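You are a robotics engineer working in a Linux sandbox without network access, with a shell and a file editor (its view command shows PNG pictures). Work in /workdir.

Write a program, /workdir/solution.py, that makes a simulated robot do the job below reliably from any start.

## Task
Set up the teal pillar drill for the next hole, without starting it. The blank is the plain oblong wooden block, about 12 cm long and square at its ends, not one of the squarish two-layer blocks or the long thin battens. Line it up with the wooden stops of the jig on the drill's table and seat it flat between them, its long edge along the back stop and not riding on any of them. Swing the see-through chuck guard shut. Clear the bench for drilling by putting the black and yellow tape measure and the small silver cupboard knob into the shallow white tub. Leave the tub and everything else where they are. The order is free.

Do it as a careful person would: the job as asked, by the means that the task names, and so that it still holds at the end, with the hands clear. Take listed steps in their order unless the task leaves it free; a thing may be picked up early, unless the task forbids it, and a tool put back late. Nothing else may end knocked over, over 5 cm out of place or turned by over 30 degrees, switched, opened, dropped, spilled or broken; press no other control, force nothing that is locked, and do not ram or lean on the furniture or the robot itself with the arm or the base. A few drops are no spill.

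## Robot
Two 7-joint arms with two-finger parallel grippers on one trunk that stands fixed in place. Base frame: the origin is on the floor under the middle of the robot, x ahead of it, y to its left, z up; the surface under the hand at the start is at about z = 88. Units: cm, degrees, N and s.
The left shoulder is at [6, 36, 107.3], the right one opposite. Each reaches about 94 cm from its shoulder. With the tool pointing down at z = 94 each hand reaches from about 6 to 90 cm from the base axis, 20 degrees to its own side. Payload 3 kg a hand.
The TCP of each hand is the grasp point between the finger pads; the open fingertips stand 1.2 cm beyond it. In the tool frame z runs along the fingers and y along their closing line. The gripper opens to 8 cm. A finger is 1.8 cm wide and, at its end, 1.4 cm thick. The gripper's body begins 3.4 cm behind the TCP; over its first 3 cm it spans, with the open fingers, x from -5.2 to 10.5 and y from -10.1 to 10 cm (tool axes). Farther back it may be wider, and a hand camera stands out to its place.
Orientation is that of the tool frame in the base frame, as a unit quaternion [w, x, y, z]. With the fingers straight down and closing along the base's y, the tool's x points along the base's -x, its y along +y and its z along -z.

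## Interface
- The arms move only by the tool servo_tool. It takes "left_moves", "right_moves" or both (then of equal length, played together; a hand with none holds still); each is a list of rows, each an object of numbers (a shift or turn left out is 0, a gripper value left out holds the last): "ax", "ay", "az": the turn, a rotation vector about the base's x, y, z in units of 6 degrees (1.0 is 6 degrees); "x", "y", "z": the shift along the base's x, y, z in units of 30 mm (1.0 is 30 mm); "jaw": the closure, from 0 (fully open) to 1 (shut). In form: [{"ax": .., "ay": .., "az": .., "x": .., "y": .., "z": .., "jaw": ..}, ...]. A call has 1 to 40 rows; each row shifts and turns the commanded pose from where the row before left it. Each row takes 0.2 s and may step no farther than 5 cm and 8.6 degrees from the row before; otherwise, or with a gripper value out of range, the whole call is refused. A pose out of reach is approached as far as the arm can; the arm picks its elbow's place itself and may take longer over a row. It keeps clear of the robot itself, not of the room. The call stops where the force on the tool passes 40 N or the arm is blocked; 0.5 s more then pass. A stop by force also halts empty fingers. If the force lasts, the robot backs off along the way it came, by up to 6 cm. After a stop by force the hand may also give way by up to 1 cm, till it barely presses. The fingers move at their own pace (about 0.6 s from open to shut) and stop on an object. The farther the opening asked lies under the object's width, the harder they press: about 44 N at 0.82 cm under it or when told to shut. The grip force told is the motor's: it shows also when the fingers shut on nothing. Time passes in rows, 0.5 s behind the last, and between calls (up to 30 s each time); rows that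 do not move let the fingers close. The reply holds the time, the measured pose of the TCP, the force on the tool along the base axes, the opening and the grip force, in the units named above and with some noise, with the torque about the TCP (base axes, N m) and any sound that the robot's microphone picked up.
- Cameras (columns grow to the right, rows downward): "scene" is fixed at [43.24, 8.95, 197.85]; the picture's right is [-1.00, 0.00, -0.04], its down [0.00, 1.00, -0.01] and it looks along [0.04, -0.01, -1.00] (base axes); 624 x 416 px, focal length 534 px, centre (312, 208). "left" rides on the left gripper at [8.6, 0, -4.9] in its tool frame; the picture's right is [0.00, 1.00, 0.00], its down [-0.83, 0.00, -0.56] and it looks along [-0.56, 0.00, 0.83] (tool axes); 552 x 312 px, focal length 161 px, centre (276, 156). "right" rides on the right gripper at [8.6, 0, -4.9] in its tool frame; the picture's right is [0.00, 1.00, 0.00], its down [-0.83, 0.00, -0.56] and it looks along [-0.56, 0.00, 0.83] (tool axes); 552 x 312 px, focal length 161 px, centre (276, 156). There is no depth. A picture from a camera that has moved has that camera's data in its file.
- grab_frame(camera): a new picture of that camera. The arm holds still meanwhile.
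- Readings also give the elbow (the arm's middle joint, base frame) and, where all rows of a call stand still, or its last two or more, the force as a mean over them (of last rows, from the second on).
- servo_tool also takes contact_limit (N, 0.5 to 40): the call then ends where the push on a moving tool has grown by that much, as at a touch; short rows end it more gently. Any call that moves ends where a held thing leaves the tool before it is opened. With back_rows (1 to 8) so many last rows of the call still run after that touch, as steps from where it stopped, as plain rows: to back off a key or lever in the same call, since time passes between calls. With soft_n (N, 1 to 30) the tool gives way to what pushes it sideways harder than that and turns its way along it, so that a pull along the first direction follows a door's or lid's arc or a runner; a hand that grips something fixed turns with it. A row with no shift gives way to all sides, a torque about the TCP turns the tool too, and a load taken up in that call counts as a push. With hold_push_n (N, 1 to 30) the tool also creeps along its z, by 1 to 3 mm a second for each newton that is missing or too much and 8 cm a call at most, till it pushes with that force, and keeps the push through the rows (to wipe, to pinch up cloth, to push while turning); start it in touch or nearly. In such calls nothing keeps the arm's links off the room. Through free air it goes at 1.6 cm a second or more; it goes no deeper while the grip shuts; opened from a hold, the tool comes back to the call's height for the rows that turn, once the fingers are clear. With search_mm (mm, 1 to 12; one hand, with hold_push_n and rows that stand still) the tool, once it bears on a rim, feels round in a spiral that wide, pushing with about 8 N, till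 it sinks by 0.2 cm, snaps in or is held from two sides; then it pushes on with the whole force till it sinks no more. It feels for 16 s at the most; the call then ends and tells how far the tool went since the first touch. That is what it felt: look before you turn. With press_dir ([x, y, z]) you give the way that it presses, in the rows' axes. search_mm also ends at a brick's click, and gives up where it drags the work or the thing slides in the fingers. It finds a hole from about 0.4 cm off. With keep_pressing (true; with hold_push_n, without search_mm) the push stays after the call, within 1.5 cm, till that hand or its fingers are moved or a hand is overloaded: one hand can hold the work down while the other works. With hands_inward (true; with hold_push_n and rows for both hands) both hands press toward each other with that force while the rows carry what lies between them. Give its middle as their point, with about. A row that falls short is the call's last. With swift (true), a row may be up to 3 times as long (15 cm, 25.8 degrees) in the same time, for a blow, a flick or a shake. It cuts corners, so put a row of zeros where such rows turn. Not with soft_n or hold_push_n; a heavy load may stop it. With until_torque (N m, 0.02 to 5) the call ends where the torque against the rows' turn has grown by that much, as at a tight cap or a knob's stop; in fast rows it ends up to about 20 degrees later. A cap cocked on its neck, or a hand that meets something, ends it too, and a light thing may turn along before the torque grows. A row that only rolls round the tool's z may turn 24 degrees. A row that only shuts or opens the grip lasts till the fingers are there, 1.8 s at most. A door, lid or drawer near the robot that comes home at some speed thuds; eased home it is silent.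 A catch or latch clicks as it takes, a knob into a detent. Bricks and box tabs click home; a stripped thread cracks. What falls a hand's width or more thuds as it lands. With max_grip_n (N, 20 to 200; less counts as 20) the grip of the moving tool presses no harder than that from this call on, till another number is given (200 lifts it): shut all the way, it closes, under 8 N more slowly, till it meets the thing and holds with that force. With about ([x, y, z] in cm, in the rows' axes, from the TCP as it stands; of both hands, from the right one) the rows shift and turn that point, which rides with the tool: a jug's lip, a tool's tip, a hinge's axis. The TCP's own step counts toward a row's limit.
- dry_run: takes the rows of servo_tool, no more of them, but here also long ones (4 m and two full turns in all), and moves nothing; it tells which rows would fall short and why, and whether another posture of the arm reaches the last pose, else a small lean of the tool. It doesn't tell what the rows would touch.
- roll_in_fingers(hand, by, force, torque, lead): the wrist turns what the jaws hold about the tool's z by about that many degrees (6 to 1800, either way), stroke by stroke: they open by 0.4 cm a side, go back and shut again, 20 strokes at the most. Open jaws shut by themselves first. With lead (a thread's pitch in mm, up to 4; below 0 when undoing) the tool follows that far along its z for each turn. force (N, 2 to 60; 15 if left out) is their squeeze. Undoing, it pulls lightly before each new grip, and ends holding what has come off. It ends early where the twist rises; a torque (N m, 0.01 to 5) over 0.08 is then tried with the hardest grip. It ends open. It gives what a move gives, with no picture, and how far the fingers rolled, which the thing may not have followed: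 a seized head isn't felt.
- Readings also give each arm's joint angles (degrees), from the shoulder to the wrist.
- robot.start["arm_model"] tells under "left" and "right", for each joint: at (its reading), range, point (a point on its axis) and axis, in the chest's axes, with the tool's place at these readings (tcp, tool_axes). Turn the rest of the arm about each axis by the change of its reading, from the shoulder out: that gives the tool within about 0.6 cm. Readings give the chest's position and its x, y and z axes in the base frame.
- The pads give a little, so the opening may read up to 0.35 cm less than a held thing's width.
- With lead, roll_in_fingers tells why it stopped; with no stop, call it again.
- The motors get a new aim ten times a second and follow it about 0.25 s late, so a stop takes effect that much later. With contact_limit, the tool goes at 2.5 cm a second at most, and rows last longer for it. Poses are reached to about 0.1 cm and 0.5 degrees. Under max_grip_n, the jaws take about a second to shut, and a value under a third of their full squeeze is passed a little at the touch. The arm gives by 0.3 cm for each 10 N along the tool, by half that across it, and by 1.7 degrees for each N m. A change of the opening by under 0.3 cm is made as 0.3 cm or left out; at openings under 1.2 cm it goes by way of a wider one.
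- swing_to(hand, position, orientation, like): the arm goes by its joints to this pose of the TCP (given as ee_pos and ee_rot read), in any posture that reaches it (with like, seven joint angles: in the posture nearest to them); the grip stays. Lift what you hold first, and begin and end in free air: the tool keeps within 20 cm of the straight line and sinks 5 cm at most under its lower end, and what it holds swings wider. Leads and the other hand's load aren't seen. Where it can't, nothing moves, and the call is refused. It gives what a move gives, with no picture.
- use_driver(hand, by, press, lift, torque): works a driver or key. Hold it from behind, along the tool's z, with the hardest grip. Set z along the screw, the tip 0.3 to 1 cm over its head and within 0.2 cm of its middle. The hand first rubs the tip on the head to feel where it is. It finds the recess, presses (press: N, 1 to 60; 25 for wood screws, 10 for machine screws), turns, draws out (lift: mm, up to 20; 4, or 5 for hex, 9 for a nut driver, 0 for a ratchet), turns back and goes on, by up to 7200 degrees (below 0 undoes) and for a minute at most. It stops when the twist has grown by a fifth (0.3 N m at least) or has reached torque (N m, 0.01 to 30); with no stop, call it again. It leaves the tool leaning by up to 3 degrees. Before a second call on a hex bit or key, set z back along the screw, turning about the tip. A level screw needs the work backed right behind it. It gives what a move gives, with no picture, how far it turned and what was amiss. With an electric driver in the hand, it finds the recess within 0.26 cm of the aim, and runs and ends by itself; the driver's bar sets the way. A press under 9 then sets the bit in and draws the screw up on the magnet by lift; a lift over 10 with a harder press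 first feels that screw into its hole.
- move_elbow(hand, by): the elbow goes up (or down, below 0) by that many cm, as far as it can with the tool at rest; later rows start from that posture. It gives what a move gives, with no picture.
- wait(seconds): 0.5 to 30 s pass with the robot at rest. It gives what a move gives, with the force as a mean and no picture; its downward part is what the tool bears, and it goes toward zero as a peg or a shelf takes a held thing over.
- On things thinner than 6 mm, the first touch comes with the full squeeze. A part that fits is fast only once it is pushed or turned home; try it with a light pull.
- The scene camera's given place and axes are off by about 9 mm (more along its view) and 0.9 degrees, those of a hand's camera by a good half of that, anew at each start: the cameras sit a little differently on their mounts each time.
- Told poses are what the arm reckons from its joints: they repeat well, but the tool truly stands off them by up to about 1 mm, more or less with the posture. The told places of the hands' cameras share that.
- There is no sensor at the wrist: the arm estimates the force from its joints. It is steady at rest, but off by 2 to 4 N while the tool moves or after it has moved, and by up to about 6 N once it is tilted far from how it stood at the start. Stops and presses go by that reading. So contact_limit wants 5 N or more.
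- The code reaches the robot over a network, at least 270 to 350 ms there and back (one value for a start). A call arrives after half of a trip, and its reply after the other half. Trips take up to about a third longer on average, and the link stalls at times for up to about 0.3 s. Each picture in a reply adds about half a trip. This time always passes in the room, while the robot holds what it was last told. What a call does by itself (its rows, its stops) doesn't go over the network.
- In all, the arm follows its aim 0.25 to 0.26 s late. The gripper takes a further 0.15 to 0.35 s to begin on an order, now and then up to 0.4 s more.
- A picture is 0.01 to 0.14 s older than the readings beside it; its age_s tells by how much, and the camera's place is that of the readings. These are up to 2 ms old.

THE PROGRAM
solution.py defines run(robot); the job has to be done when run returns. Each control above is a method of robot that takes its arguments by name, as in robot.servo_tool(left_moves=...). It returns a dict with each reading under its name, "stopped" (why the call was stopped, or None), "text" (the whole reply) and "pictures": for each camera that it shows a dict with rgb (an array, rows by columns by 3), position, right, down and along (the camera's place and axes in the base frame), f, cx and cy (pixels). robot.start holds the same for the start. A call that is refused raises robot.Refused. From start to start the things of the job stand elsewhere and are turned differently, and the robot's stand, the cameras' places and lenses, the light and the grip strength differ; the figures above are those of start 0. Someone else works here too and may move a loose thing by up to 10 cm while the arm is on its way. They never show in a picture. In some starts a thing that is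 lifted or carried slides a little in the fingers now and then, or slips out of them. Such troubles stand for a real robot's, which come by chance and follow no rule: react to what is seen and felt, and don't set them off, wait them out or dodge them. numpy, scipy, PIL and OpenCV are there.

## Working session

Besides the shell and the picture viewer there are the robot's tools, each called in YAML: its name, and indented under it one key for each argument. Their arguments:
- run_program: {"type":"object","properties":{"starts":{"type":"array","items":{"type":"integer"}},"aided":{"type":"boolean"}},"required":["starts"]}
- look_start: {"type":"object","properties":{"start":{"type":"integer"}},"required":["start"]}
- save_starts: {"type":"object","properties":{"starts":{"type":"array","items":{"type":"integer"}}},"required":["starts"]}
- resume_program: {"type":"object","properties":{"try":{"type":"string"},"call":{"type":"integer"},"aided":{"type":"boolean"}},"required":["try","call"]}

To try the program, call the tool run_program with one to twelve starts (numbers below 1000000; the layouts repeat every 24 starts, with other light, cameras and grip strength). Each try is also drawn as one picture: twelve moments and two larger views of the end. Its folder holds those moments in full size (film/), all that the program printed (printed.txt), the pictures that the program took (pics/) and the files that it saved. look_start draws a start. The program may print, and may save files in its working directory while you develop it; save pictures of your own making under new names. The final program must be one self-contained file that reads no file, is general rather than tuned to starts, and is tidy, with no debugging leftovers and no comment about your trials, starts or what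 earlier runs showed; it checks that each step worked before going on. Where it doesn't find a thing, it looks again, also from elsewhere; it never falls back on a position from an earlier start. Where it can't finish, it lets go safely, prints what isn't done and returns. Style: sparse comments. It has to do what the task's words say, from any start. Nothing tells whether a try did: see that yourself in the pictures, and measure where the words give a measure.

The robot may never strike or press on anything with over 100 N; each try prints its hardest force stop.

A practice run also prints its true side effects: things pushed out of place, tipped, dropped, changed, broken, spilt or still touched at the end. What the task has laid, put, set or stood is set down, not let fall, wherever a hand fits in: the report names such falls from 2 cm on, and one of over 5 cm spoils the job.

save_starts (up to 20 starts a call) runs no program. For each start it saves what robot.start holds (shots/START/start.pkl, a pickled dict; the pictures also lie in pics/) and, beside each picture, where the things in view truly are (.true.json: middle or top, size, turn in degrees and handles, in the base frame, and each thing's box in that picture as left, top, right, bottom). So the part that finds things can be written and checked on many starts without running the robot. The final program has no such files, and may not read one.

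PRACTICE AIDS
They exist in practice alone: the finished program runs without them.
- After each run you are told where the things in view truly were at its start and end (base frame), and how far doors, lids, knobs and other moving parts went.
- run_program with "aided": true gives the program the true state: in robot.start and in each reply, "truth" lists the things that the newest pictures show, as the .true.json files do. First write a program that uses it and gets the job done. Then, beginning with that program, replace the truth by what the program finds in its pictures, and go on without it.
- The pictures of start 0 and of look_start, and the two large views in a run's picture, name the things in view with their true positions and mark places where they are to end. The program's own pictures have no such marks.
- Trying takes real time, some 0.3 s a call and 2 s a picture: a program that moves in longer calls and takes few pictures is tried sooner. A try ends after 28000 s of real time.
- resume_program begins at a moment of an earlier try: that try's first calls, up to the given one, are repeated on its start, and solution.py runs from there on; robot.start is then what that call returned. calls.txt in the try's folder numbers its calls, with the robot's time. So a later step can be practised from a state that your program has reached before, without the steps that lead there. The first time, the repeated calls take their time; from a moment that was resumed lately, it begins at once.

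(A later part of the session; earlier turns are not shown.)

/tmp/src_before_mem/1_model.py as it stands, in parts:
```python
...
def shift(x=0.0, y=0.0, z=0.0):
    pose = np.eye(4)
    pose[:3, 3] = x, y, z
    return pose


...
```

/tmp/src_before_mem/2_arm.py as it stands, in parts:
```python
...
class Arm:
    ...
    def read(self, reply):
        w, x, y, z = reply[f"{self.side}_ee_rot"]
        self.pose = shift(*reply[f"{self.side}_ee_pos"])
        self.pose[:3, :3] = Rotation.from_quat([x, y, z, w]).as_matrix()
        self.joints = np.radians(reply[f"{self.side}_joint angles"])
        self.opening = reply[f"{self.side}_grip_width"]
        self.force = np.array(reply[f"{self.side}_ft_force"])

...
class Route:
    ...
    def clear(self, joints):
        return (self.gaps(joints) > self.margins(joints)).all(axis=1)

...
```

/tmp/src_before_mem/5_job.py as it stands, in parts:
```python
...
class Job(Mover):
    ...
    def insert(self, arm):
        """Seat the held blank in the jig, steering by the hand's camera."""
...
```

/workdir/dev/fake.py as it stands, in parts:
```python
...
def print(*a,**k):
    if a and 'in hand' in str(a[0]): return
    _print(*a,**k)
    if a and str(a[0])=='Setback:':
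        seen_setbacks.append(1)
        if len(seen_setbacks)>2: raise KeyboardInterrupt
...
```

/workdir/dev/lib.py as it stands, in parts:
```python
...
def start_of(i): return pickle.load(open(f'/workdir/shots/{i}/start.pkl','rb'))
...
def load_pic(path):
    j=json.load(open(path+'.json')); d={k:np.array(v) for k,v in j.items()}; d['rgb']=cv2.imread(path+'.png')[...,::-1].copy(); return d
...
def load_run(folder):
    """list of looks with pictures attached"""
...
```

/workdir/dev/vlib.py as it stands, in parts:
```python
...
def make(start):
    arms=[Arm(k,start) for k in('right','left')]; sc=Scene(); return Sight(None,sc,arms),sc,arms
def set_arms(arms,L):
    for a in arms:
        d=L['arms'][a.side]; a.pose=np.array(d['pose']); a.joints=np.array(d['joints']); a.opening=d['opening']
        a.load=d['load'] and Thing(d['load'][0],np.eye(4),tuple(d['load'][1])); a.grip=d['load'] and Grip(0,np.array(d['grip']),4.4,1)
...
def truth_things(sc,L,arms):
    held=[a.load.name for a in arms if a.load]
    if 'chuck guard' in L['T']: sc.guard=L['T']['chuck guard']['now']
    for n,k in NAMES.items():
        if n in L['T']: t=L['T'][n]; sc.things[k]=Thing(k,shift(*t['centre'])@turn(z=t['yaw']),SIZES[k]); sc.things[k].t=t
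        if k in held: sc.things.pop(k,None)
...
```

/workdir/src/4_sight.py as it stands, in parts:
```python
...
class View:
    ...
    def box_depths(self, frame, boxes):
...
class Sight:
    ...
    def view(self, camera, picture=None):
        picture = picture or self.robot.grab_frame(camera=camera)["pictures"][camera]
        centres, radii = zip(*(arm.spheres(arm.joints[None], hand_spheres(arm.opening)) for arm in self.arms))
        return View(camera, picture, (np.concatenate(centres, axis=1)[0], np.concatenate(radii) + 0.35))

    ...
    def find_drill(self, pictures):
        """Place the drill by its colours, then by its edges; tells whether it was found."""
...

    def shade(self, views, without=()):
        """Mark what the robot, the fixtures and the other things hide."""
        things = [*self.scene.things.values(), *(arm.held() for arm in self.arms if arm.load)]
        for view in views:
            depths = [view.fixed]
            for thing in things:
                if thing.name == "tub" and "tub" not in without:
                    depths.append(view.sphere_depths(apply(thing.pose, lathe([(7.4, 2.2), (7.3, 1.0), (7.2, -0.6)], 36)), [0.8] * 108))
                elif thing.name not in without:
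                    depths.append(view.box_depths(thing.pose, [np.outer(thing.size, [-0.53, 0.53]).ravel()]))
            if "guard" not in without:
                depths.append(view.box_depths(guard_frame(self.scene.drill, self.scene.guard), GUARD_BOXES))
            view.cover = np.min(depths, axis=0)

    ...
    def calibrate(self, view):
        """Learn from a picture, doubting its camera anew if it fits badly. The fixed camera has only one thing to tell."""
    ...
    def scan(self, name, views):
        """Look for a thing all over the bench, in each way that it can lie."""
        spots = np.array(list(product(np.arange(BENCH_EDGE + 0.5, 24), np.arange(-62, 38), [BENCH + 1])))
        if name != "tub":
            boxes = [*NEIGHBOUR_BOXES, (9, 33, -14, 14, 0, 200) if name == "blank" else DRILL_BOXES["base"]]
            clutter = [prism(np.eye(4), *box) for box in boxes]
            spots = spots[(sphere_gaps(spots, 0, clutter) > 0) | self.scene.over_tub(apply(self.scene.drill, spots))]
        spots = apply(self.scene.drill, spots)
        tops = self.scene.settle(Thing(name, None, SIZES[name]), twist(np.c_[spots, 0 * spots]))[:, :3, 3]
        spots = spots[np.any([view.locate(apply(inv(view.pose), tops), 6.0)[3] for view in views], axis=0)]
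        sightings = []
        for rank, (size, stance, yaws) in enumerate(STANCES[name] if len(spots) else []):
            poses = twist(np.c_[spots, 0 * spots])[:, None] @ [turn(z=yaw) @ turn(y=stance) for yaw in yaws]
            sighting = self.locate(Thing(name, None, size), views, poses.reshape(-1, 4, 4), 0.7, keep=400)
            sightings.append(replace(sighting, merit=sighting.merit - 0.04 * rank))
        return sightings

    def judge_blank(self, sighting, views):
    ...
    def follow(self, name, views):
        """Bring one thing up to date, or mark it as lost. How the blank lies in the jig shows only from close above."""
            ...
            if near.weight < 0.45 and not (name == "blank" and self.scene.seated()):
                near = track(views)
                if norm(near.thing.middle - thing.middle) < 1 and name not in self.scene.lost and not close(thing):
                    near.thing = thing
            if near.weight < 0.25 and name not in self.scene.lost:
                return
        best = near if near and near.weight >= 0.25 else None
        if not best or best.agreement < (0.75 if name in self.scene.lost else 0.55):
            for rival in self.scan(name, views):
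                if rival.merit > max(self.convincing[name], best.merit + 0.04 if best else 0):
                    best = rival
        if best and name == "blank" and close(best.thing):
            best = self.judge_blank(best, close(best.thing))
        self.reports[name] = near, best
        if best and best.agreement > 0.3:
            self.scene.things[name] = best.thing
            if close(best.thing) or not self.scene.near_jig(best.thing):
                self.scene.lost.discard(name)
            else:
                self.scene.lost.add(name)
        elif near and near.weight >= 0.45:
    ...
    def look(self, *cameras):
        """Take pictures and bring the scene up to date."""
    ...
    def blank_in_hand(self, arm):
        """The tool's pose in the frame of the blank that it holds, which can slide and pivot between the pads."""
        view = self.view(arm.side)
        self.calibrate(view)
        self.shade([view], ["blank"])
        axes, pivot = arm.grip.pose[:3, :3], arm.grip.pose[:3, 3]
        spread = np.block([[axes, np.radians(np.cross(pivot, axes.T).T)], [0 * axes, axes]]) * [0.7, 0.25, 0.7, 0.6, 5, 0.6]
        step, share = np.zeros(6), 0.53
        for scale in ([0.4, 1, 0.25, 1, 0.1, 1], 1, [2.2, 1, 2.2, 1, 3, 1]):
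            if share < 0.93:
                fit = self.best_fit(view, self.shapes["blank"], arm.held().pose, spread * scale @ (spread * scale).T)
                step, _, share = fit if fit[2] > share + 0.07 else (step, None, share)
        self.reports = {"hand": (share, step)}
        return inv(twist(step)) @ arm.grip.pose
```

View /workdir/view/m.png

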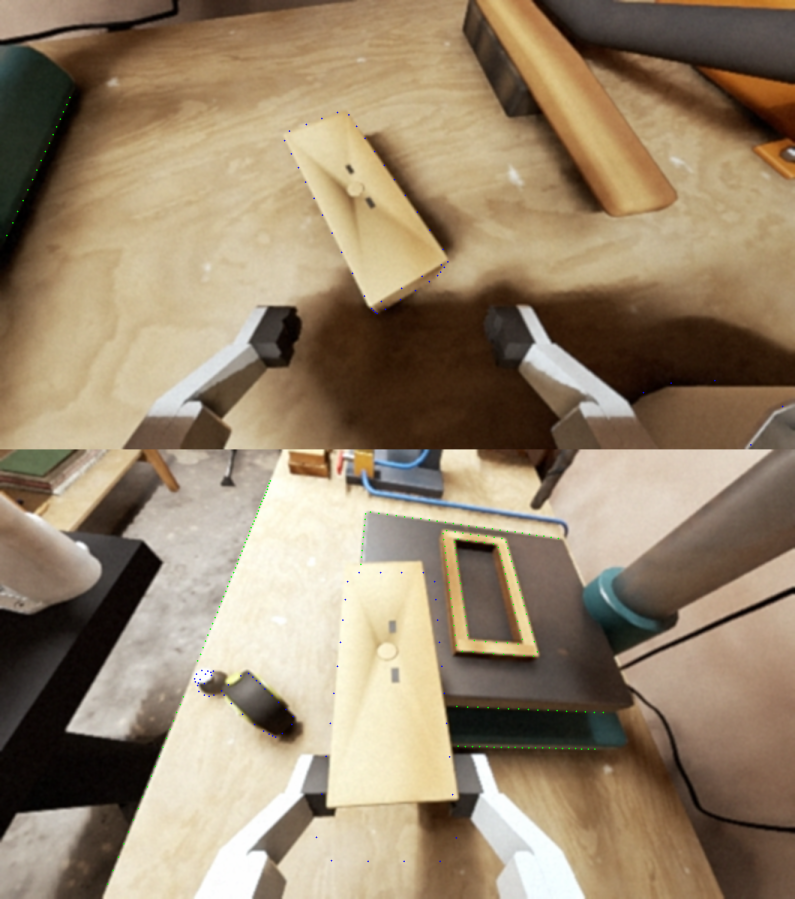

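```bash
cd /workdir && cp -r src /tmp/src_before_explain && python - <<'E'
import sys
sys.path.insert(0,'dev'); from ed import sub
sub('S','''[2.2, 1, 2.2, 1, 3, 1]):''','''[2.2, 1, 2.2, 1, 3, 1], [2.2, 1, 2.2, 4, 1, 4]):''')
sub('S','''    def shade(self, views, without=()):
        """Mark what the robot, the fixtures and the other things hide."""
''','''    def shade(self, views, without=(), claimed=False):
        """Mark what the robot, the fixtures and the other things hide; with claimed, also what lies before those things."""
''')
sub('S','''                    depths.append(view.box_depths(thing.pose, [np.outer(thing.size, [-0.53, 0.53]).ravel()]))
''','''                    depth = view.box_depths(thing.pose, [np.outer(thing.size, [-0.53, 0.53]).ravel()])
                    depths.append(depth * (depth == 999) if claimed and thing.name not in self.scene.lost else depth)
''')
sub('S','''            for rival in self.scan(name, views):
                if rival.merit > max(self.convincing[name], best.merit + 0.04 if best else 0):
                    best = rival
''','''            for rival in self.scan(name, views):
                far = name not in self.scene.lost and norm(rival.thing.middle - thing.middle) > 13
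                if rival.merit > max(self.convincing[name], best.merit + 0.04 + 0.1 * far if best else 0):
                    best = rival
''')
sub('S','''        sightings = []
        for rank,''','''        sightings = []
        self.shade(views, [name], claimed=name != "tub")
        for rank,''')
sub('S','''            sightings.append(replace(sighting, merit=sighting.merit - 0.04 * rank))
''','''            sightings.append(replace(sighting, merit=sighting.merit - 0.04 * rank))
        self.shade(views, [name])
''')
E
cat > /tmp/t57.py <<'E'
exec(open('/workdir/dev/vlib.py').read())
run='runs/022_start57'; S,sc,arms=make(start_of(9)); looks=load_run(run)
class Feed:
    def grab_frame(s,camera): return {'pictures':{camera:load_pic(s.L['files'][camera])}}
S.robot=F=Feed(); F.L=looks[0]; S.find_drill({c:load_pic(f) for c,f in looks[0]['files'].items()})
for k in (1,2,3,4,20,21): set_arms(arms,looks[k]); F.L=looks[k]; S.look(*looks[k]['files'])
L=looks[23]; set_arms(arms,L); F.L=L
for trial in range(3):
    truth_things(sc,L,arms); sc.lost.clear(); sc.things['knob'].pose=shift(.2,-.2)@sc.things['knob'].pose
    v=S.view('right'); S.calibrate(v); S.shade([v],['knob'])
    print([(round(r.agreement,2),round(r.merit,2),(inv(sc.drill)@r.thing.pose)[:3,3].round(1).tolist()) for r in S.scan('knob',[v])])
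    S.follow('knob',[v]); print([(round(r.agreement,2),round(r.merit,2),(inv(sc.drill)@r.thing.pose)[:3,3].round(1).tolist()) for r in S.reports['knob']])
E
OMP_NUM_THREADS=1 python /tmp/t57.py | sed 's/np.float64//g' & OMP_NUM_THREADS=1 python dev/replay.py -v runs/021_start53 | grep "hand" | cut -c1-200; wait
```

```text
[((0.49), (0.34), [-9.3, -36.8, 89.8]), ((0.5), (0.29), [-32.8, -42.6, 89.6])]
[((0.5), (0.35), [-9.4, -36.9, 89.8]), ((0.5), (0.35), [-9.4, -36.9, 89.8])]
[((0.49), (0.34), [-9.4, -37.0, 89.8]), ((0.52), (0.3), [-32.9, -42.6, 89.6])]
[((0.5), (0.35), [-9.4, -36.9, 89.8]), ((0.5), (0.35), [-9.4, -36.9, 89.8])]
[((0.49), (0.34), [-9.3, -36.8, 89.8]), ((0.49), (0.29), [-32.8, -42.6, 89.6])]
[((0.5), (0.35), [-9.4, -36.8, 89.8]), ((0.5), (0.35), [-9.4, -36.8, 89.8])]
8 hand share 0.91 step [ 1.43  0.15 -0.33  0.02  2.83  3.23] err [ 0.1   0.11 -0.14] yaw -0.2 tilt 8.4/8 drill [0.11 0.03 0.03] 1.5s
9 hand share 1.00 step [ 1.37  0.15 -0.41  0.27  2.77  3.17] err [ 0.11  0.1  -0.07] yaw -0.2 tilt 8.4/8 drill [0.11 0.02 0.01] 1.4s
10 hand share 0.86 step [ 1.32  0.24 -0.23  0.37  4.61  2.38] err [-0.03  0.01 -0.02] yaw -1.1 tilt 9.0/8 drill [ 0.12  0.03 -0.  ] 1.4s
16 hand share 0.95 step [ 0.26 -0.22 -0.12 -0.05  0.02 -0.1 ] err [ 0.02  0.09 -0.09] yaw 0.0 tilt 8.0/8 drill [0.14 0.03 0.03] 0.4s
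17 hand share 1.00 step [ 0.08  0.01 -0.08 -0.03  0.03  0.02] err [ 0.09  0.18 -0.08] yaw 0.1 tilt 8.0/8 drill [0.14 0.03 0.03] 0.4s
18 hand share 0.88 step [-0.07 -0.07  0.02 -0.04 -0.01 -0.14] err [ 0.07  0.12 -0.11] yaw 0.0 tilt 7.9/8 drill [0.14 0.03 0.03] 1.1s
19 hand share 0.90 step [ 0.    0.13  0.1   0.04  0.06 -0.03] err [-0.03  0.08 -0.07] yaw -0.0 tilt 8.0/8 drill [0.15 0.03 0.01] 1.1s
bad 1 hand max err [0.11 0.18 0.14 1.06 1.   0.14] state change [-0.02  0.06  0.07  0.11 -0.07  0.03 -0.09 -0.07 -0.12 -0.13  0.14  0.07] drill [ 0.09  0.05 -0.  ] 58s
```

```bash
cd /workdir && ls && cat build.sh && wc -l src/*.py
```

```text
__pycache__
build.sh
dev
pics
runs
shots
solution.py
src
start0
view
#!/bin/bash
cd /workdir
case $1 in
 stub) cat src/1_model.py src/2_arm.py src/3_paths.py dev/stub_sight.py src/5_job.py dev/trace.py > solution.py;;
 trace) cat src/[0-9]*.py dev/trace.py dev/record.py > solution.py;;
 *) cat src/[0-9]*.py | grep -v '\.reports\?\b' | sed -e :a -e '/^\n*$/{$d;N;ba' -e '}' > solution.py;;
esac
python -m py_compile solution.py; wc -l solution.py
  271 src/1_model.py
  255 src/2_arm.py
  228 src/3_paths.py
  589 src/4_sight.py
  468 src/5_job.py
 1811 total
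```

```bash
cd /workdir && cat src/1_model.py src/2_arm.py
```

```text
"""Set up the pillar drill: seat the blank, shut the guard, put tape and knob into the tub.

Poses are 4x4 matrices in the base frame, in cm and degrees. The drill's frame has its origin
on the floor under the middle of the jig, x towards the column and y to the left.
"""
from dataclasses import dataclass, replace
from functools import cache
from itertools import islice, product
from types import SimpleNamespace

import cv2
import numpy as np
from numpy.linalg import inv, norm
from scipy.linalg import block_diag
from scipy.ndimage import map_coordinates
from scipy.spatial import ConvexHull
from scipy.spatial.transform import Rotation

BENCH, BENCH_EDGE = 88.0, -33.0
TABLE, STOP_TOP, STOP_WIDTH = 102.0, 103.15, 1.2
POCKET = (2.4, 6.2)
HINGE = (-7.3, 7.5)
TUB_FLOOR, TUB_INSIDE, TUB_RIM = 88.4, 6.5, 7.5
SIZES = {"blank": (12.0, 4.4, 4.4), "tape": (7.0, 3.2, 6.7), "knob": (3.4, 3.4, 2.7), "tub": (15.4, 15.4, 5.6)}


class Setback(Exception):
    """A step did not work out; the job goes on from a fresh look. Effort counts towards giving the step up."""

    def __init__(self, reason, effort=1):
        super().__init__(reason)
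        self.effort = effort


# ---------------------------------------------------------------- poses

def shift(x=0.0, y=0.0, z=0.0):
    pose = np.eye(4)
    pose[:3, 3] = x, y, z
    return pose


def turn(x=0.0, y=0.0, z=0.0):
    pose = np.eye(4)
    pose[:3, :3] = Rotation.from_rotvec([x, y, z], degrees=True).as_matrix()
    return pose


def aim(azimuth, tilt, spin=0):
    """Tool leaning from straight down towards an azimuth; with no spin its camera is on top."""
    return turn(z=azimuth) @ turn(y=-tilt) @ turn(x=180) @ turn(z=spin)


def apply(pose, points):
    return np.asarray(points, float) @ np.swapaxes(pose[..., :3, :3], -1, -2) + pose[..., None, :3, 3]


def heading(pose):
    return np.degrees(np.arctan2(pose[1, 0], pose[0, 0]))


def difference(a, b):
    """Shift and rotation vector, along the base axes, that take pose a to pose b."""
    return b[:3, 3] - a[:3, 3], Rotation.from_matrix(b[:3, :3] @ a[:3, :3].T).as_rotvec(degrees=True)


def subdivide(paths, steps):
    """Straight legs through the key poses of each path, with so many poses to a leg."""
    paths = np.asarray(paths)
    a, b = paths[:, :-1].reshape(-1, 4, 4), paths[:, 1:].reshape(-1, 4, 4)
    spin = Rotation.from_matrix(b[:, :3, :3] @ a[:, :3, :3].transpose(0, 2, 1)).as_rotvec()
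    dense = np.zeros((len(a), steps, 4, 4))
    for i, part in enumerate(np.arange(1, steps + 1) / steps):
        dense[:, i] = a + part * (b - a)
        dense[:, i, :3, :3] = Rotation.from_rotvec(part * spin).as_matrix() @ a[:, :3, :3]
    return np.concatenate([paths[:, :1], dense.reshape(len(paths), -1, 4, 4)], axis=1)


# ---------------------------------------------------------------- solids

def prism(frame, x0, x1, y0, y1, z0, z1, rounding=0.0, wall=0.0):
    """An upright box in a level frame, with rounded sides or hollow if asked."""
    middle = apply(frame, [[(x0 + x1) / 2, (y0 + y1) / 2, (z0 + z1) / 2]])[0]
    yaw = np.radians(heading(frame))
    return [*middle, np.cos(yaw), np.sin(yaw), (x1 - x0) / 2, (y1 - y0) / 2, (z1 - z0) / 2, rounding, wall]


def sphere_gaps(points, radii, solids):
    px, py, pz = np.moveaxis(points, -1, 0).astype(np.float32)
    least = np.full(px.shape, 99, np.float32)
    for x, y, z, cos, sin, hx, hy, hz, rounding, wall in np.asarray(solids, np.float32):
        dx, dy = px - x, py - y
        a, b = abs(dx * cos + dy * sin) - (hx - rounding), abs(dy * cos - dx * sin) - (hy - rounding)
        side = np.sqrt(np.maximum(a, 0) ** 2 + np.maximum(b, 0) ** 2) + np.minimum(np.maximum(a, b), 0) - rounding
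        if wall:
            side = abs(side + wall / 2) - wall / 2
        up = abs(pz - z) - hz
        gap = np.sqrt(np.maximum(side, 0) ** 2 + np.maximum(up, 0) ** 2) + np.minimum(np.maximum(side, up), 0)
        np.minimum(least, gap, out=least)
    return least - radii


def clearance(points, radii, solids):
    """Least distance from the solids of each set of spheres."""
    return sphere_gaps(points, radii, solids).min(axis=-1)


DRILL_BOXES = {
    "base": (-14.0, 25.5, -12.8, 12.8, BENCH, 91.7),
    "table": (-12.0, 12.7, -11.0, 11.0, 99.5, TABLE),
    "column": (12.7, 20.0, -3.6, 3.6, BENCH, 127.0),
    "bit": (-0.4, 0.4, -0.4, 0.4, 110.0, 117.5),
    "chuck": (-1.9, 1.9, -1.9, 1.9, 117.5, 127.0, 1.9),
    "head": (-7.0, 21.0, -6.5, 6.5, 126.6, 139.0),
    "motor": (21.0, 33.0, -6.0, 6.0, 123.0, 139.0),
    "cover": (-7.8, 33.0, -9.5, 9.5, 138.0, 146.0),
    "switches": (-10.0, -7.0, -5.0, 5.0, 129.0, 137.5),
    "bracket": (-8.2, -2.5, 6.0, 8.6, 125.8, 131.0),
    "dial": (4.0, 8.0, 6.5, 9.0, 131.5, 135.5),
    "lever hub": (0.5, 5.5, -10.0, -6.5, 129.5, 134.5),
    "lever": (-3.5, 3.5, -13.0, -8.5, 134.0, 145.0),
    "lever ball": (-6.5, -1.5, -15.8, -10.8, 144.0, 150.0),
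}
BENCH_BOX = (BENCH_EDGE, 33.0, -200.0, 70.0, 0.0, BENCH)
NEIGHBOUR_BOXES = [
    (33.0, 60.0, -200.0, 200.0, 0.0, 250.0),    # wall
    (-20.0, 33.0, 38.0, 48.0, BENCH, 104.0),    # air clamp: hose and valve
    (-16.0, 33.0, 45.0, 70.0, BENCH, 126.0),    # air clamp: ram
    (-32.0, -20.0, 44.0, 70.0, BENCH, 94.0),    # layered blocks
    (-2.0, 26.0, -60.0, -43.5, BENCH, 94.0),    # brush
    (-2.0, 33.0, -75.0, -60.0, BENCH, 101.0),   # sander: hose
    (-16.0, 33.0, -120.0, -68.0, BENCH, 107.0),  # sander: table
    (-3.0, 33.0, -120.0, -68.0, BENCH, 128.0),  # sander: disc
]
TRUNK_BOXES = [(-25.0, -15.0, -5.0, 5.0, 0.0, 250.0, 5.0), (-26.0, 15.0, -50.0, 50.0, 0.0, 78.0)]
GUARD_BOXES = [
    (0.2, 0.7, -14.7, 0.6, 113.0, 126.0),       # pane
    (-0.5, 0.8, -14.7, 0.6, 123.8, 126.0),      # bar
    (0.0, 7.6, -14.7, -14.0, 113.0, 125.2),     # wing
    (-3.2, 0.0, -14.0, -11.0, 116.5, 119.5),    # knob
]


def stop_boxes():
    x, y = POCKET
    far_x, far_y = x + STOP_WIDTH, y + STOP_WIDTH
    return [(*box, TABLE, STOP_TOP) for box in
            ((-far_x, -x, -far_y, far_y), (x, far_x, -far_y, far_y), (-x, x, -far_y, -y), (-x, x, y, far_y))]


def guard_frame(drill, angle):
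    return drill @ shift(*HINGE) @ turn(z=-angle)


@dataclass
class Thing:
    name: str
    pose: np.ndarray
    size: tuple

    @property
    def middle(self):
        return self.pose[:3, 3]

    def corners(self):
        return np.array(list(product((-0.5, 0.5), repeat=3))) * self.size

    def solids(self):
        level = shift(*self.middle) @ turn(z=heading(self.pose))
        x, y, z = apply(inv(level) @ self.pose, self.corners()).max(axis=0)
        if self.name == "tub":
            return [prism(level, -x, x, -y, y, *span, x, x - inside) for span, inside in (((-z, 0.6), TUB_INSIDE), ((0, z), 6.9))]
        return [prism(level, -x, x, -y, y, -z, z, x if self.name == "knob" else 0.0)]

    def spheres(self):
        """Rows of x, y, z and radius that fill the thing, in its own frame."""
        radius = min(self.size) / 2
        core = product(*(np.linspace(radius - s / 2, s / 2 - radius, int(np.ceil(s / radius / 2))) for s in self.size))
        rows = [(*point, radius) for point in core]
        if self.name == "blank":
            rows += [(x, y, z, 0.3) for x in np.linspace(-5.7, 5.7, 6) for y in (-1.9, 1.9) for z in (-1.9, 1.9)]
        return np.array(rows)


def levelled(thing):
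    """The thing's pose with its nearest face down."""
    if abs(thing.pose[2, 0]) > 0.7 and thing.name == "blank":
        return shift(*thing.middle) @ turn(z=heading(thing.pose @ turn(z=90))) @ turn(y=90)
    return shift(*thing.middle) @ turn(z=heading(thing.pose))


CAMERA = shift(8.6, 0, -4.9) @ turn(y=-34)
COARSE_HAND = np.array([(0, 0, -1.5, 5.5), (0, -6.5, -7.5, 5.5), (0, 6.5, -7.5, 5.5), (8.5, 0, -7, 3.5),
                        (0, 0, -13, 6), (0, 0, -23, 6)])


def hand_spheres(opening):
    """Rows of x, y, z and radius for fingers, gripper, camera and wrist, in the tool frame."""
    rows = []
    for side in (-1, 1):
        y = side * opening / 2
        rows += [(x, y + side * out, 0.85, 0.4) for x in (-0.55, 0.55) for out in (0.4, 1.0)]
        rows += [(0, y + side * 0.8, -0.4, 0.9), (0, y + side * 1.7, -2.3, 1.1)]
        rows += [(side * 1.35, y, -3.9, 0.5) for y in np.linspace(-9.7, 9.7, 11)]
        rows += [(-4.9, side * 1.3, z, 0.35) for z in (-4.9, -7.6)]
        rows += [(0, side * 7.0, -12.6, 2.8), (0, side * 7.5, -10.5, 1.9)]
    rows += [(0, y, z, 2.15) for y in np.linspace(-8.2, 8.2, 7) for z in (-5.6, -8.0)]
    rows += [(-3.4, 0, -6.3, 1.8), (9.4, 0, -6.6, 2.3), (6.3, 0, -7.8, 1.6), (3.8, 0, -8.7, 1.6),
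             (0, 0, -13.5, 4.9), (0, 0, -18.5, 4.9), (0, 0, -24.5, 5.0)]
    return np.array(rows)


class Scene:
    """What is known of the bench: the drill's frame, the guard's angle, the loose things and which are lost."""

    def __init__(self):
        self.drill, self.guard, self.things, self.lost = None, 90.0, {}, set(SIZES)

    def fixtures(self):
        return [prism(self.drill, *box) for box in (BENCH_BOX, *DRILL_BOXES.values(), *stop_boxes(), *NEIGHBOUR_BOXES)]

    def solids(self, without=()):
        solids = self.fixtures() + [solid for name, thing in self.things.items() if name not in without for solid in thing.solids()]
        if "guard" not in without:
            solids += [prism(guard_frame(self.drill, self.guard), *box) for box in GUARD_BOXES]
        return solids

    def shift_to(self, drill):
        """Correct the drill's place, and with it all that was seen beside it."""
        for thing in self.things.values():
            thing.pose = drill @ inv(self.drill) @ thing.pose
        self.drill = drill

    def over_tub(self, points):
        middle = self.things["tub"].middle if "tub" in self.things else np.full(3, np.inf)
        return norm((points - middle)[..., :2], axis=-1) < TUB_INSIDE

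    def settle(self, thing, poses):
        """The poses, let down onto the bench, the drill's base, its table or the stops."""
        feet = np.array(list(product(np.linspace(-0.5, 0.5, 7), (-0.5, 0, 0.5), (-0.5, 0.5)))) * thing.size
        if thing.name != "blank":
            feet = np.array([[0, 0, -thing.size[2] / 2]])
        u, v, z = np.moveaxis(apply(inv(self.drill) @ poses, feet), -1, 0)
        ground = np.full(z.shape, BENCH)

        def over(box, u, v):
            x0, x1, y0, y1 = np.add(box[:4], [0.25, -0.25] * 2)
            return (x0 < u) & (u < x1) & (y0 < v) & (v < y1)

        if thing.name != "tub":
            balanced = over(DRILL_BOXES["table"], u.mean(axis=1), v.mean(axis=1))[:, None]
            for box in (DRILL_BOXES["base"], DRILL_BOXES["table"], *stop_boxes()):
                ground[over(box, u, v) & (balanced | (box[5] < TABLE))] = box[5]
            ground[self.over_tub(poses[:, :3, 3])] = TUB_FLOOR
        ground[u.mean(axis=1) < BENCH_EDGE] = 0
        poses = poses.copy()
        poses[:, 2, 3] += (ground - z).max(axis=1)
        return poses

    def in_tub(self, name):
        return name in self.things and name not in self.lost and self.over_tub(self.things[name].middle)

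    def near_jig(self, thing):
        return norm(thing.middle - apply(self.drill, [(0, 0, STOP_TOP)])) < 8

    def seated(self):
        if "blank" not in self.things or "blank" in self.lost:
            return False
        blank = self.things["blank"]
        reach = abs(apply(inv(self.drill) @ blank.pose, blank.corners())).max(axis=0)
        return (reach < [POCKET[0] + 0.25, POCKET[1] + 0.25, TABLE + SIZES["blank"][2] + 0.45]).all()
# ---------------------------------------------------------------- arms

@dataclass
class Option:
    """A straight-legged tool path that starts in free air."""
    cost: float
    keys: list
    detail: object = None
    first: np.ndarray = None
    last: np.ndarray = None


class Arm:
    STRETCH = 71.3
    LEVERS = np.array([60, 60, 40, 45, 20, 22, 12])
    LINK_RADII = np.array([7.5, 7.5, 7.5, 7.5, 7.0, 6.5, 6.0, 6.0, 5.5, 4.5, 4.5, 4.5, 5.5])

    def __init__(self, side, start):
        model, chest = start["arm_model"][side], shift(*start["chest position"])
        chest[:3, :3] = np.transpose(start["chest axes"])
        self.side = side
        self.zero = np.radians(model["at"])
        self.low, self.high = np.radians(np.array(model["range"]) + [5, -5]).T
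        self.high[[3, 5]] = np.minimum(self.high[[3, 5]], np.radians([162, 150]))
        self.low[3] = np.radians(28)
        self.points = apply(chest, model["point"])
        self.axes = np.array(model["axis"]) @ chest[:3, :3].T
        self.axes /= norm(self.axes, axis=1, keepdims=True)
        self.skews = np.cross(np.eye(3), self.axes[:, None])
        self.tool = chest @ shift(*model["tcp"])
        self.tool[:3, :3] = Rotation.from_matrix(chest[:3, :3] @ np.transpose(model["tool_axes"])).as_matrix()
        self.shoulder = self.points[0]
        self.mirror = 1 if side == "right" else -1
        self.random = np.random.default_rng(0)
        self.load, self.grip, self.rest, self.parked, self.doubt = None, None, None, False, 0.0
        self.read(start)

    def read(self, reply):
        w, x, y, z = reply[f"{self.side}_ee_rot"]
        self.pose = shift(*reply[f"{self.side}_ee_pos"])
        self.pose[:3, :3] = Rotation.from_quat([x, y, z, w]).as_matrix()
        self.joints = np.radians(reply[f"{self.side}_joint angles"])
        self.opening = reply[f"{self.side}_grip_width"]
        self.force = np.array(reply[f"{self.side}_ft_force"])

    def held(self):
        return replace(self.load, pose=self.pose @ inv(self.grip.pose))

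    def load_spheres(self, sag=0.0):
        if not self.load:
            return np.zeros((0, 4))
        body = self.load.spheres()
        return np.c_[apply(inv(self.pose) @ shift(z=-sag) @ self.held().pose, body[:, :3]), body[:, 3]]

    def forward(self, joints):
        """Tool poses, and points and directions of the joint axes, for rows of joint angles."""
        count = len(joints)
        rotation, origin = np.tile(np.eye(3), (count, 1, 1)), np.zeros((count, 3))
        points, axes = np.zeros((2, count, 7, 3))
        for i, (angle, skew) in enumerate(zip((joints - self.zero).T[..., None, None], self.skews)):
            points[:, i], axes[:, i] = rotation @ self.points[i] + origin, rotation @ self.axes[i]
            rotation = rotation @ (np.eye(3) + np.sin(angle) * skew + (1 - np.cos(angle)) * (skew @ skew))
            origin = points[:, i] - rotation @ self.points[i]
        poses = np.tile(np.eye(4), (count, 1, 1))
        poses[:, :3, :3], poses[:, :3, 3] = rotation, origin
        return poses @ self.tool, points, axes

    def inverse(self, targets, joints, rounds):
        """Damped least squares from the given joints; also tells which rows arrived."""
        for _ in range(rounds):
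            poses, points, axes = self.forward(joints)
            spin = Rotation.from_matrix(targets[:, :3, :3] @ poses[:, :3, :3].transpose(0, 2, 1)).as_rotvec()
            error = np.c_[targets[:, :3, 3] - poses[:, :3, 3], 25 * spin]
            jacobian = np.concatenate([np.cross(axes, poses[:, None, :3, 3] - points), 25 * axes], axis=2)
            damping = (0.3 + 0.4 * norm(error, axis=1))[:, None, None] ** 2 * np.eye(6)
            step = (jacobian @ np.linalg.solve(jacobian.transpose(0, 2, 1) @ jacobian + damping, error[..., None]))[..., 0]
            step /= np.maximum(1, abs(step).max(axis=1, keepdims=True) / 0.5)
            joints = np.clip(joints + step, self.low, self.high)
        return joints, norm(error, axis=1) < 0.12

    def stretch(self, poses):
        """Least distance from shoulder to wrist at which these tool poses can be had."""
        span = poses[..., :3, 3] - 20.7 * poses[..., :3, 2] - self.shoulder
        along = (span * poses[..., :3, 2]).sum(axis=-1)
        return np.hypot(along, np.sqrt((span ** 2).sum(axis=-1) - along ** 2 + 1e-9) - 8.8)

    def links(self, points, axes):
        """Sphere centres along the upper arm, the elbow, the forearm and the wrist."""
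        shoulder, top, elbow, wrist = points[:, [0, 2, 3, 4]].transpose(1, 0, 2)
        back = axes[:, 4] * np.sign(((elbow - wrist) * axes[:, 4]).sum(axis=1, keepdims=True))
        across = axes[:, 5] * self.mirror
        centres = [shoulder + 0.65 * (top - shoulder), top, elbow + 5 * axes[:, 3], elbow - 5 * axes[:, 3]]
        centres += [wrist + a * back + b * across for a, b in
                    ((35, 0), (28, 0), (21, 2), (0, 0), (-0.5, 8), (5, 9), (11, 8.5), (16, 6.5))]
        offset = np.cross(axes[:, 6], np.cross(points[:, 6] - wrist, axes[:, 6]))
        return np.stack([*centres, wrist + offset / 2], axis=1)

    def spheres(self, joints, hand):
        poses, points, axes = self.forward(joints)
        centres = np.concatenate([apply(poses, hand[:, :3]), self.links(points, axes)], axis=1)
        return centres, np.r_[hand[:, 3], self.LINK_RADII]

    def effort(self, a, b):
        return norm((a - b) * self.LEVERS, axis=-1)

    def feasible(self, options, stages, hand, origin=None, steps=4, margin=0.25, posed=False, haul=1.0):
        """Yield the options that the arm can follow clear of the solids, best first.

        stages is one list of solids, or one for each pose. With posed, the arm is at the first pose already.
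        haul weighs the way between the origin's joints and the path.
        """
        if not options:
            return
        origin = self.joints if origin is None else origin
        paths = subdivide([option.keys for option in options], steps)
        if np.ndim(stages[0][0]) == 0:
            stages = [stages] * paths.shape[1]
        stretch = self.stretch(paths).max(axis=1)
        costs = np.array([option.cost for option in options]) + np.maximum(stretch - 66, 0) * 0.4
        alive, gaps = np.flatnonzero(stretch < self.STRETCH), np.full(len(options), 3.0)
        for i in range(paths.shape[1])[::-1]:
            points = apply(paths[alive, i], hand[:, :3])
            gaps[alive] = np.minimum(gaps[alive], clearance(points, hand[:, 3], stages[i][1:]))
            above = clearance(points, hand[:, 3], stages[i][:1]) > 0.1
            alive = alive[above & (gaps[alive] > margin)]
        costs += 2.0 / np.maximum(gaps, 0.2)
        alive = alive[np.argsort(costs[alive])]
        for chunk in np.array_split(alive, range(12, len(alive), 12)) if len(alive) else []:
            found = self.postures(paths[chunk], stages, origin, posed, haul)
            for k in sorted(found, key=lambda k: costs[chunk[k]] + found[k][0]):
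                cost, first, last = found[k]
                yield replace(options[chunk[k]], cost=costs[chunk[k]] + cost, first=first, last=last)

    def postures(self, paths, stages, origin, posed, haul):
        """For each path that can be followed: a cost and the joint angles at its ends."""
        seeds = origin[None]
        if not posed:
            spread = self.random.normal(size=(23, 7)) * [0.7, 0.5, 0.7, 0.4, 1.1, 0.7, 1.6]
            seeds = np.r_[seeds, origin + 0.4 * spread[:7], np.radians([10, 0, 0, 95, 0, 70, -40]) + spread[7:]]
        owner = np.repeat(np.arange(len(paths)), len(seeds))
        joints = first = np.clip(np.tile(seeds, (len(paths), 1)), self.low, self.high)
        cost = np.zeros(len(owner))
        for i, solids in enumerate(stages):
            joints, arrived = self.inverse(paths[owner, i], joints, 6 if i or posed else 30)
            if i == 0:
                first = joints
            gap = clearance(self.links(*self.forward(joints)[1:]), self.LINK_RADII, solids)
            slack = np.delete(np.minimum(joints - self.low, self.high - joints), 3, axis=1)
            strain = (np.maximum(0.45 - slack, 0) ** 2).sum(axis=1) * 25 + np.maximum(5 - gap, 0) * 0.8
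            keep = arrived & (gap > (0.3 if posed else 1.5))
            owner, joints, first, cost = owner[keep], joints[keep], first[keep], np.maximum(cost, strain)[keep]
            if not len(owner):
                return {}
        elbow_height = self.forward(first)[1][:, 3, 2] - self.shoulder[2]
        cost += haul * self.effort(first, origin) / 40 + np.maximum(8 - elbow_height, 0) * 0.15
        return {owner[k]: (cost[k], first[k], joints[k]) for k in np.argsort(-cost)}


class Route:
    """Finds a way through free air from the arm's joints to the goal's, with room for a load to slide in the fingers."""

    def __init__(self, arm, goal, solids):
        slid = arm.load_spheres(sag=1.6)
        self.arm, self.solids, self.hand = arm, solids, np.r_[slid, arm.load_spheres(), hand_spheres(arm.opening)]
        self.ends = np.array([arm.joints, goal])
        gaps = self.gaps(self.ends)
        self.end_gaps = np.minimum(gaps, gaps[:, len(slid):].min(axis=1, keepdims=True))

    def gaps(self, joints):
        return sphere_gaps(*self.arm.spheres(joints, self.hand), self.solids)

    def margins(self, joints):
        distances = self.arm.effort(joints[:, None], self.ends)[..., None]
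        return np.minimum((distances * 0.06 + self.end_gaps - 0.15).min(axis=1), 1.8)

    def clear(self, joints):
        return (self.gaps(joints) > self.margins(joints)).all(axis=1)

    def advance(self, a, b):
        """The farthest clear point from a towards b, and whether that is b."""
        line = np.linspace(a, b, int(self.arm.effort(a, b) / 1.5) + 2)
        for i in range(1, len(line), 24):
            good = self.clear(line[i:i + 24])
            if not good.all():
                return line[max(i + good.argmin() - 3, 0)], False
        return b, True

    def search(self, count=2500):
        """Corners of a clear way, by two random trees that grow towards each other; None if they don't meet."""
        arm, random, (start, goal) = self.arm, self.arm.random, self.ends
        if self.advance(start, goal)[1]:
            return [start, goal]
        line = start + random.uniform(-0.3, 1.3, (count, 1)).clip(0, 1) * (goal - start)
        spread = random.uniform(0.1, 1, (count, 1)) * np.linspace(0.4, 2.0, count)[:, None]
        samples = np.clip(line + random.normal(size=(count, 7)) * spread, arm.low, arm.high)
        poses, points = arm.forward(samples)[0], arm.forward(line)[0][:, :3, 3]
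        inward = (arm.shoulder - points) * [1, 1, 0] * random.uniform(-0.1, 0.4, (count, 1))
        poses[:, :3, 3] = points + inward + (random.normal(size=(count, 3)) * 10 + [0, 0, 10]) * spread
        samples = arm.inverse(poses, samples, 4)[0]
        trees = [[[start]], [[goal]]]
        for i, target in enumerate(samples[self.clear(samples)]):
            ways = {}
            for k in (i % 2, 1 - i % 2):
                near = trees[k][arm.effort(np.array([way[-1] for way in trees[k]]), target).argmin()]
                target, arrived = self.advance(near[-1], target)
                ways[k] = near + [target]
                trees[k].append(ways[k])
            if arrived:
                return ways[0] + ways[1][-2::-1]

    def dense(self, way):
        lengths = np.r_[0, np.cumsum(self.arm.effort(np.array(way[1:]), way[:-1]))]
        stations = np.linspace(0, lengths[-1], int(np.clip(lengths[-1] / 3.5, 6, 70)))
        return np.transpose([np.interp(stations, lengths, angles) for angles in np.transpose(way)])

    def corners(self, path):
        """Few points of the path that keep its shape and stay clear, or None."""
        line = np.linspace(path[0], path[-1], len(path))
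        error = norm(np.subtract(*(self.arm.forward(joints)[0][:, :3, 3] for joints in (line, path))), axis=1)
        if error.max() < 2.0 and self.advance(path[0], path[-1])[1]:
            return [path[0], path[-1]]
        if len(path) > 2:
            split = np.clip(error.argmax(), 1, len(path) - 2)
            head = self.corners(path[:split + 1])
            tail = head and self.corners(path[split:])
            return tail and head + tail[1:]

    def improve(self, way, risk):
        """Bend a clear way to be short, roomy and low in risk (rows of penalties for tool poses); also gives its cost."""
        arm = self.arm

        def penalties(joints):
            slack = np.minimum(joints - arm.low, arm.high - joints)
            return np.c_[4 * np.maximum(self.margins(joints) + 0.9 - self.gaps(joints), 0), 15 * np.maximum(0.12 - slack, 0),
                         risk(arm.forward(joints)[0])]

        path = self.dense(way)
        for _ in range(6):
            path = self.dense(path)
            steps = np.diff(np.eye(len(path)), axis=0)
            stiffness = np.kron(steps.T @ steps, np.diag(arm.LEVERS ** 2.0)) * 0.5
            for _ in range(5):
                values = penalties((path + 0.004 * np.eye(8, 7, -1)[:, None]).reshape(-1, 7)).reshape(8, len(path), -1)
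                slopes = ((values[1:] - values[0]) / 0.004).transpose(1, 0, 2)
                matrix = stiffness + block_diag(*(slopes @ slopes.transpose(0, 2, 1) + 0.01 * np.diag(arm.LEVERS ** 2.0)))
                pull = stiffness @ path.ravel() + (slopes @ values[0, :, :, None]).ravel()
                step = np.linalg.solve(matrix[7:-7, 7:-7], pull[7:-7]).reshape(-1, 7)
                path[1:-1] = np.clip(path[1:-1] - step * min(0.8, 5 / arm.effort(step, 0).max()), arm.low, arm.high)
            way = self.corners(path) or way
        path = self.dense(way)
        poses = arm.forward(path)[0]
        stride = norm(np.gradient(poses[:, :3, 3], axis=0), axis=1) + 0.1 * arm.effort(np.gradient(path, axis=0), 0)
        return way, stride @ (0.3 + norm(risk(poses), axis=1))
```

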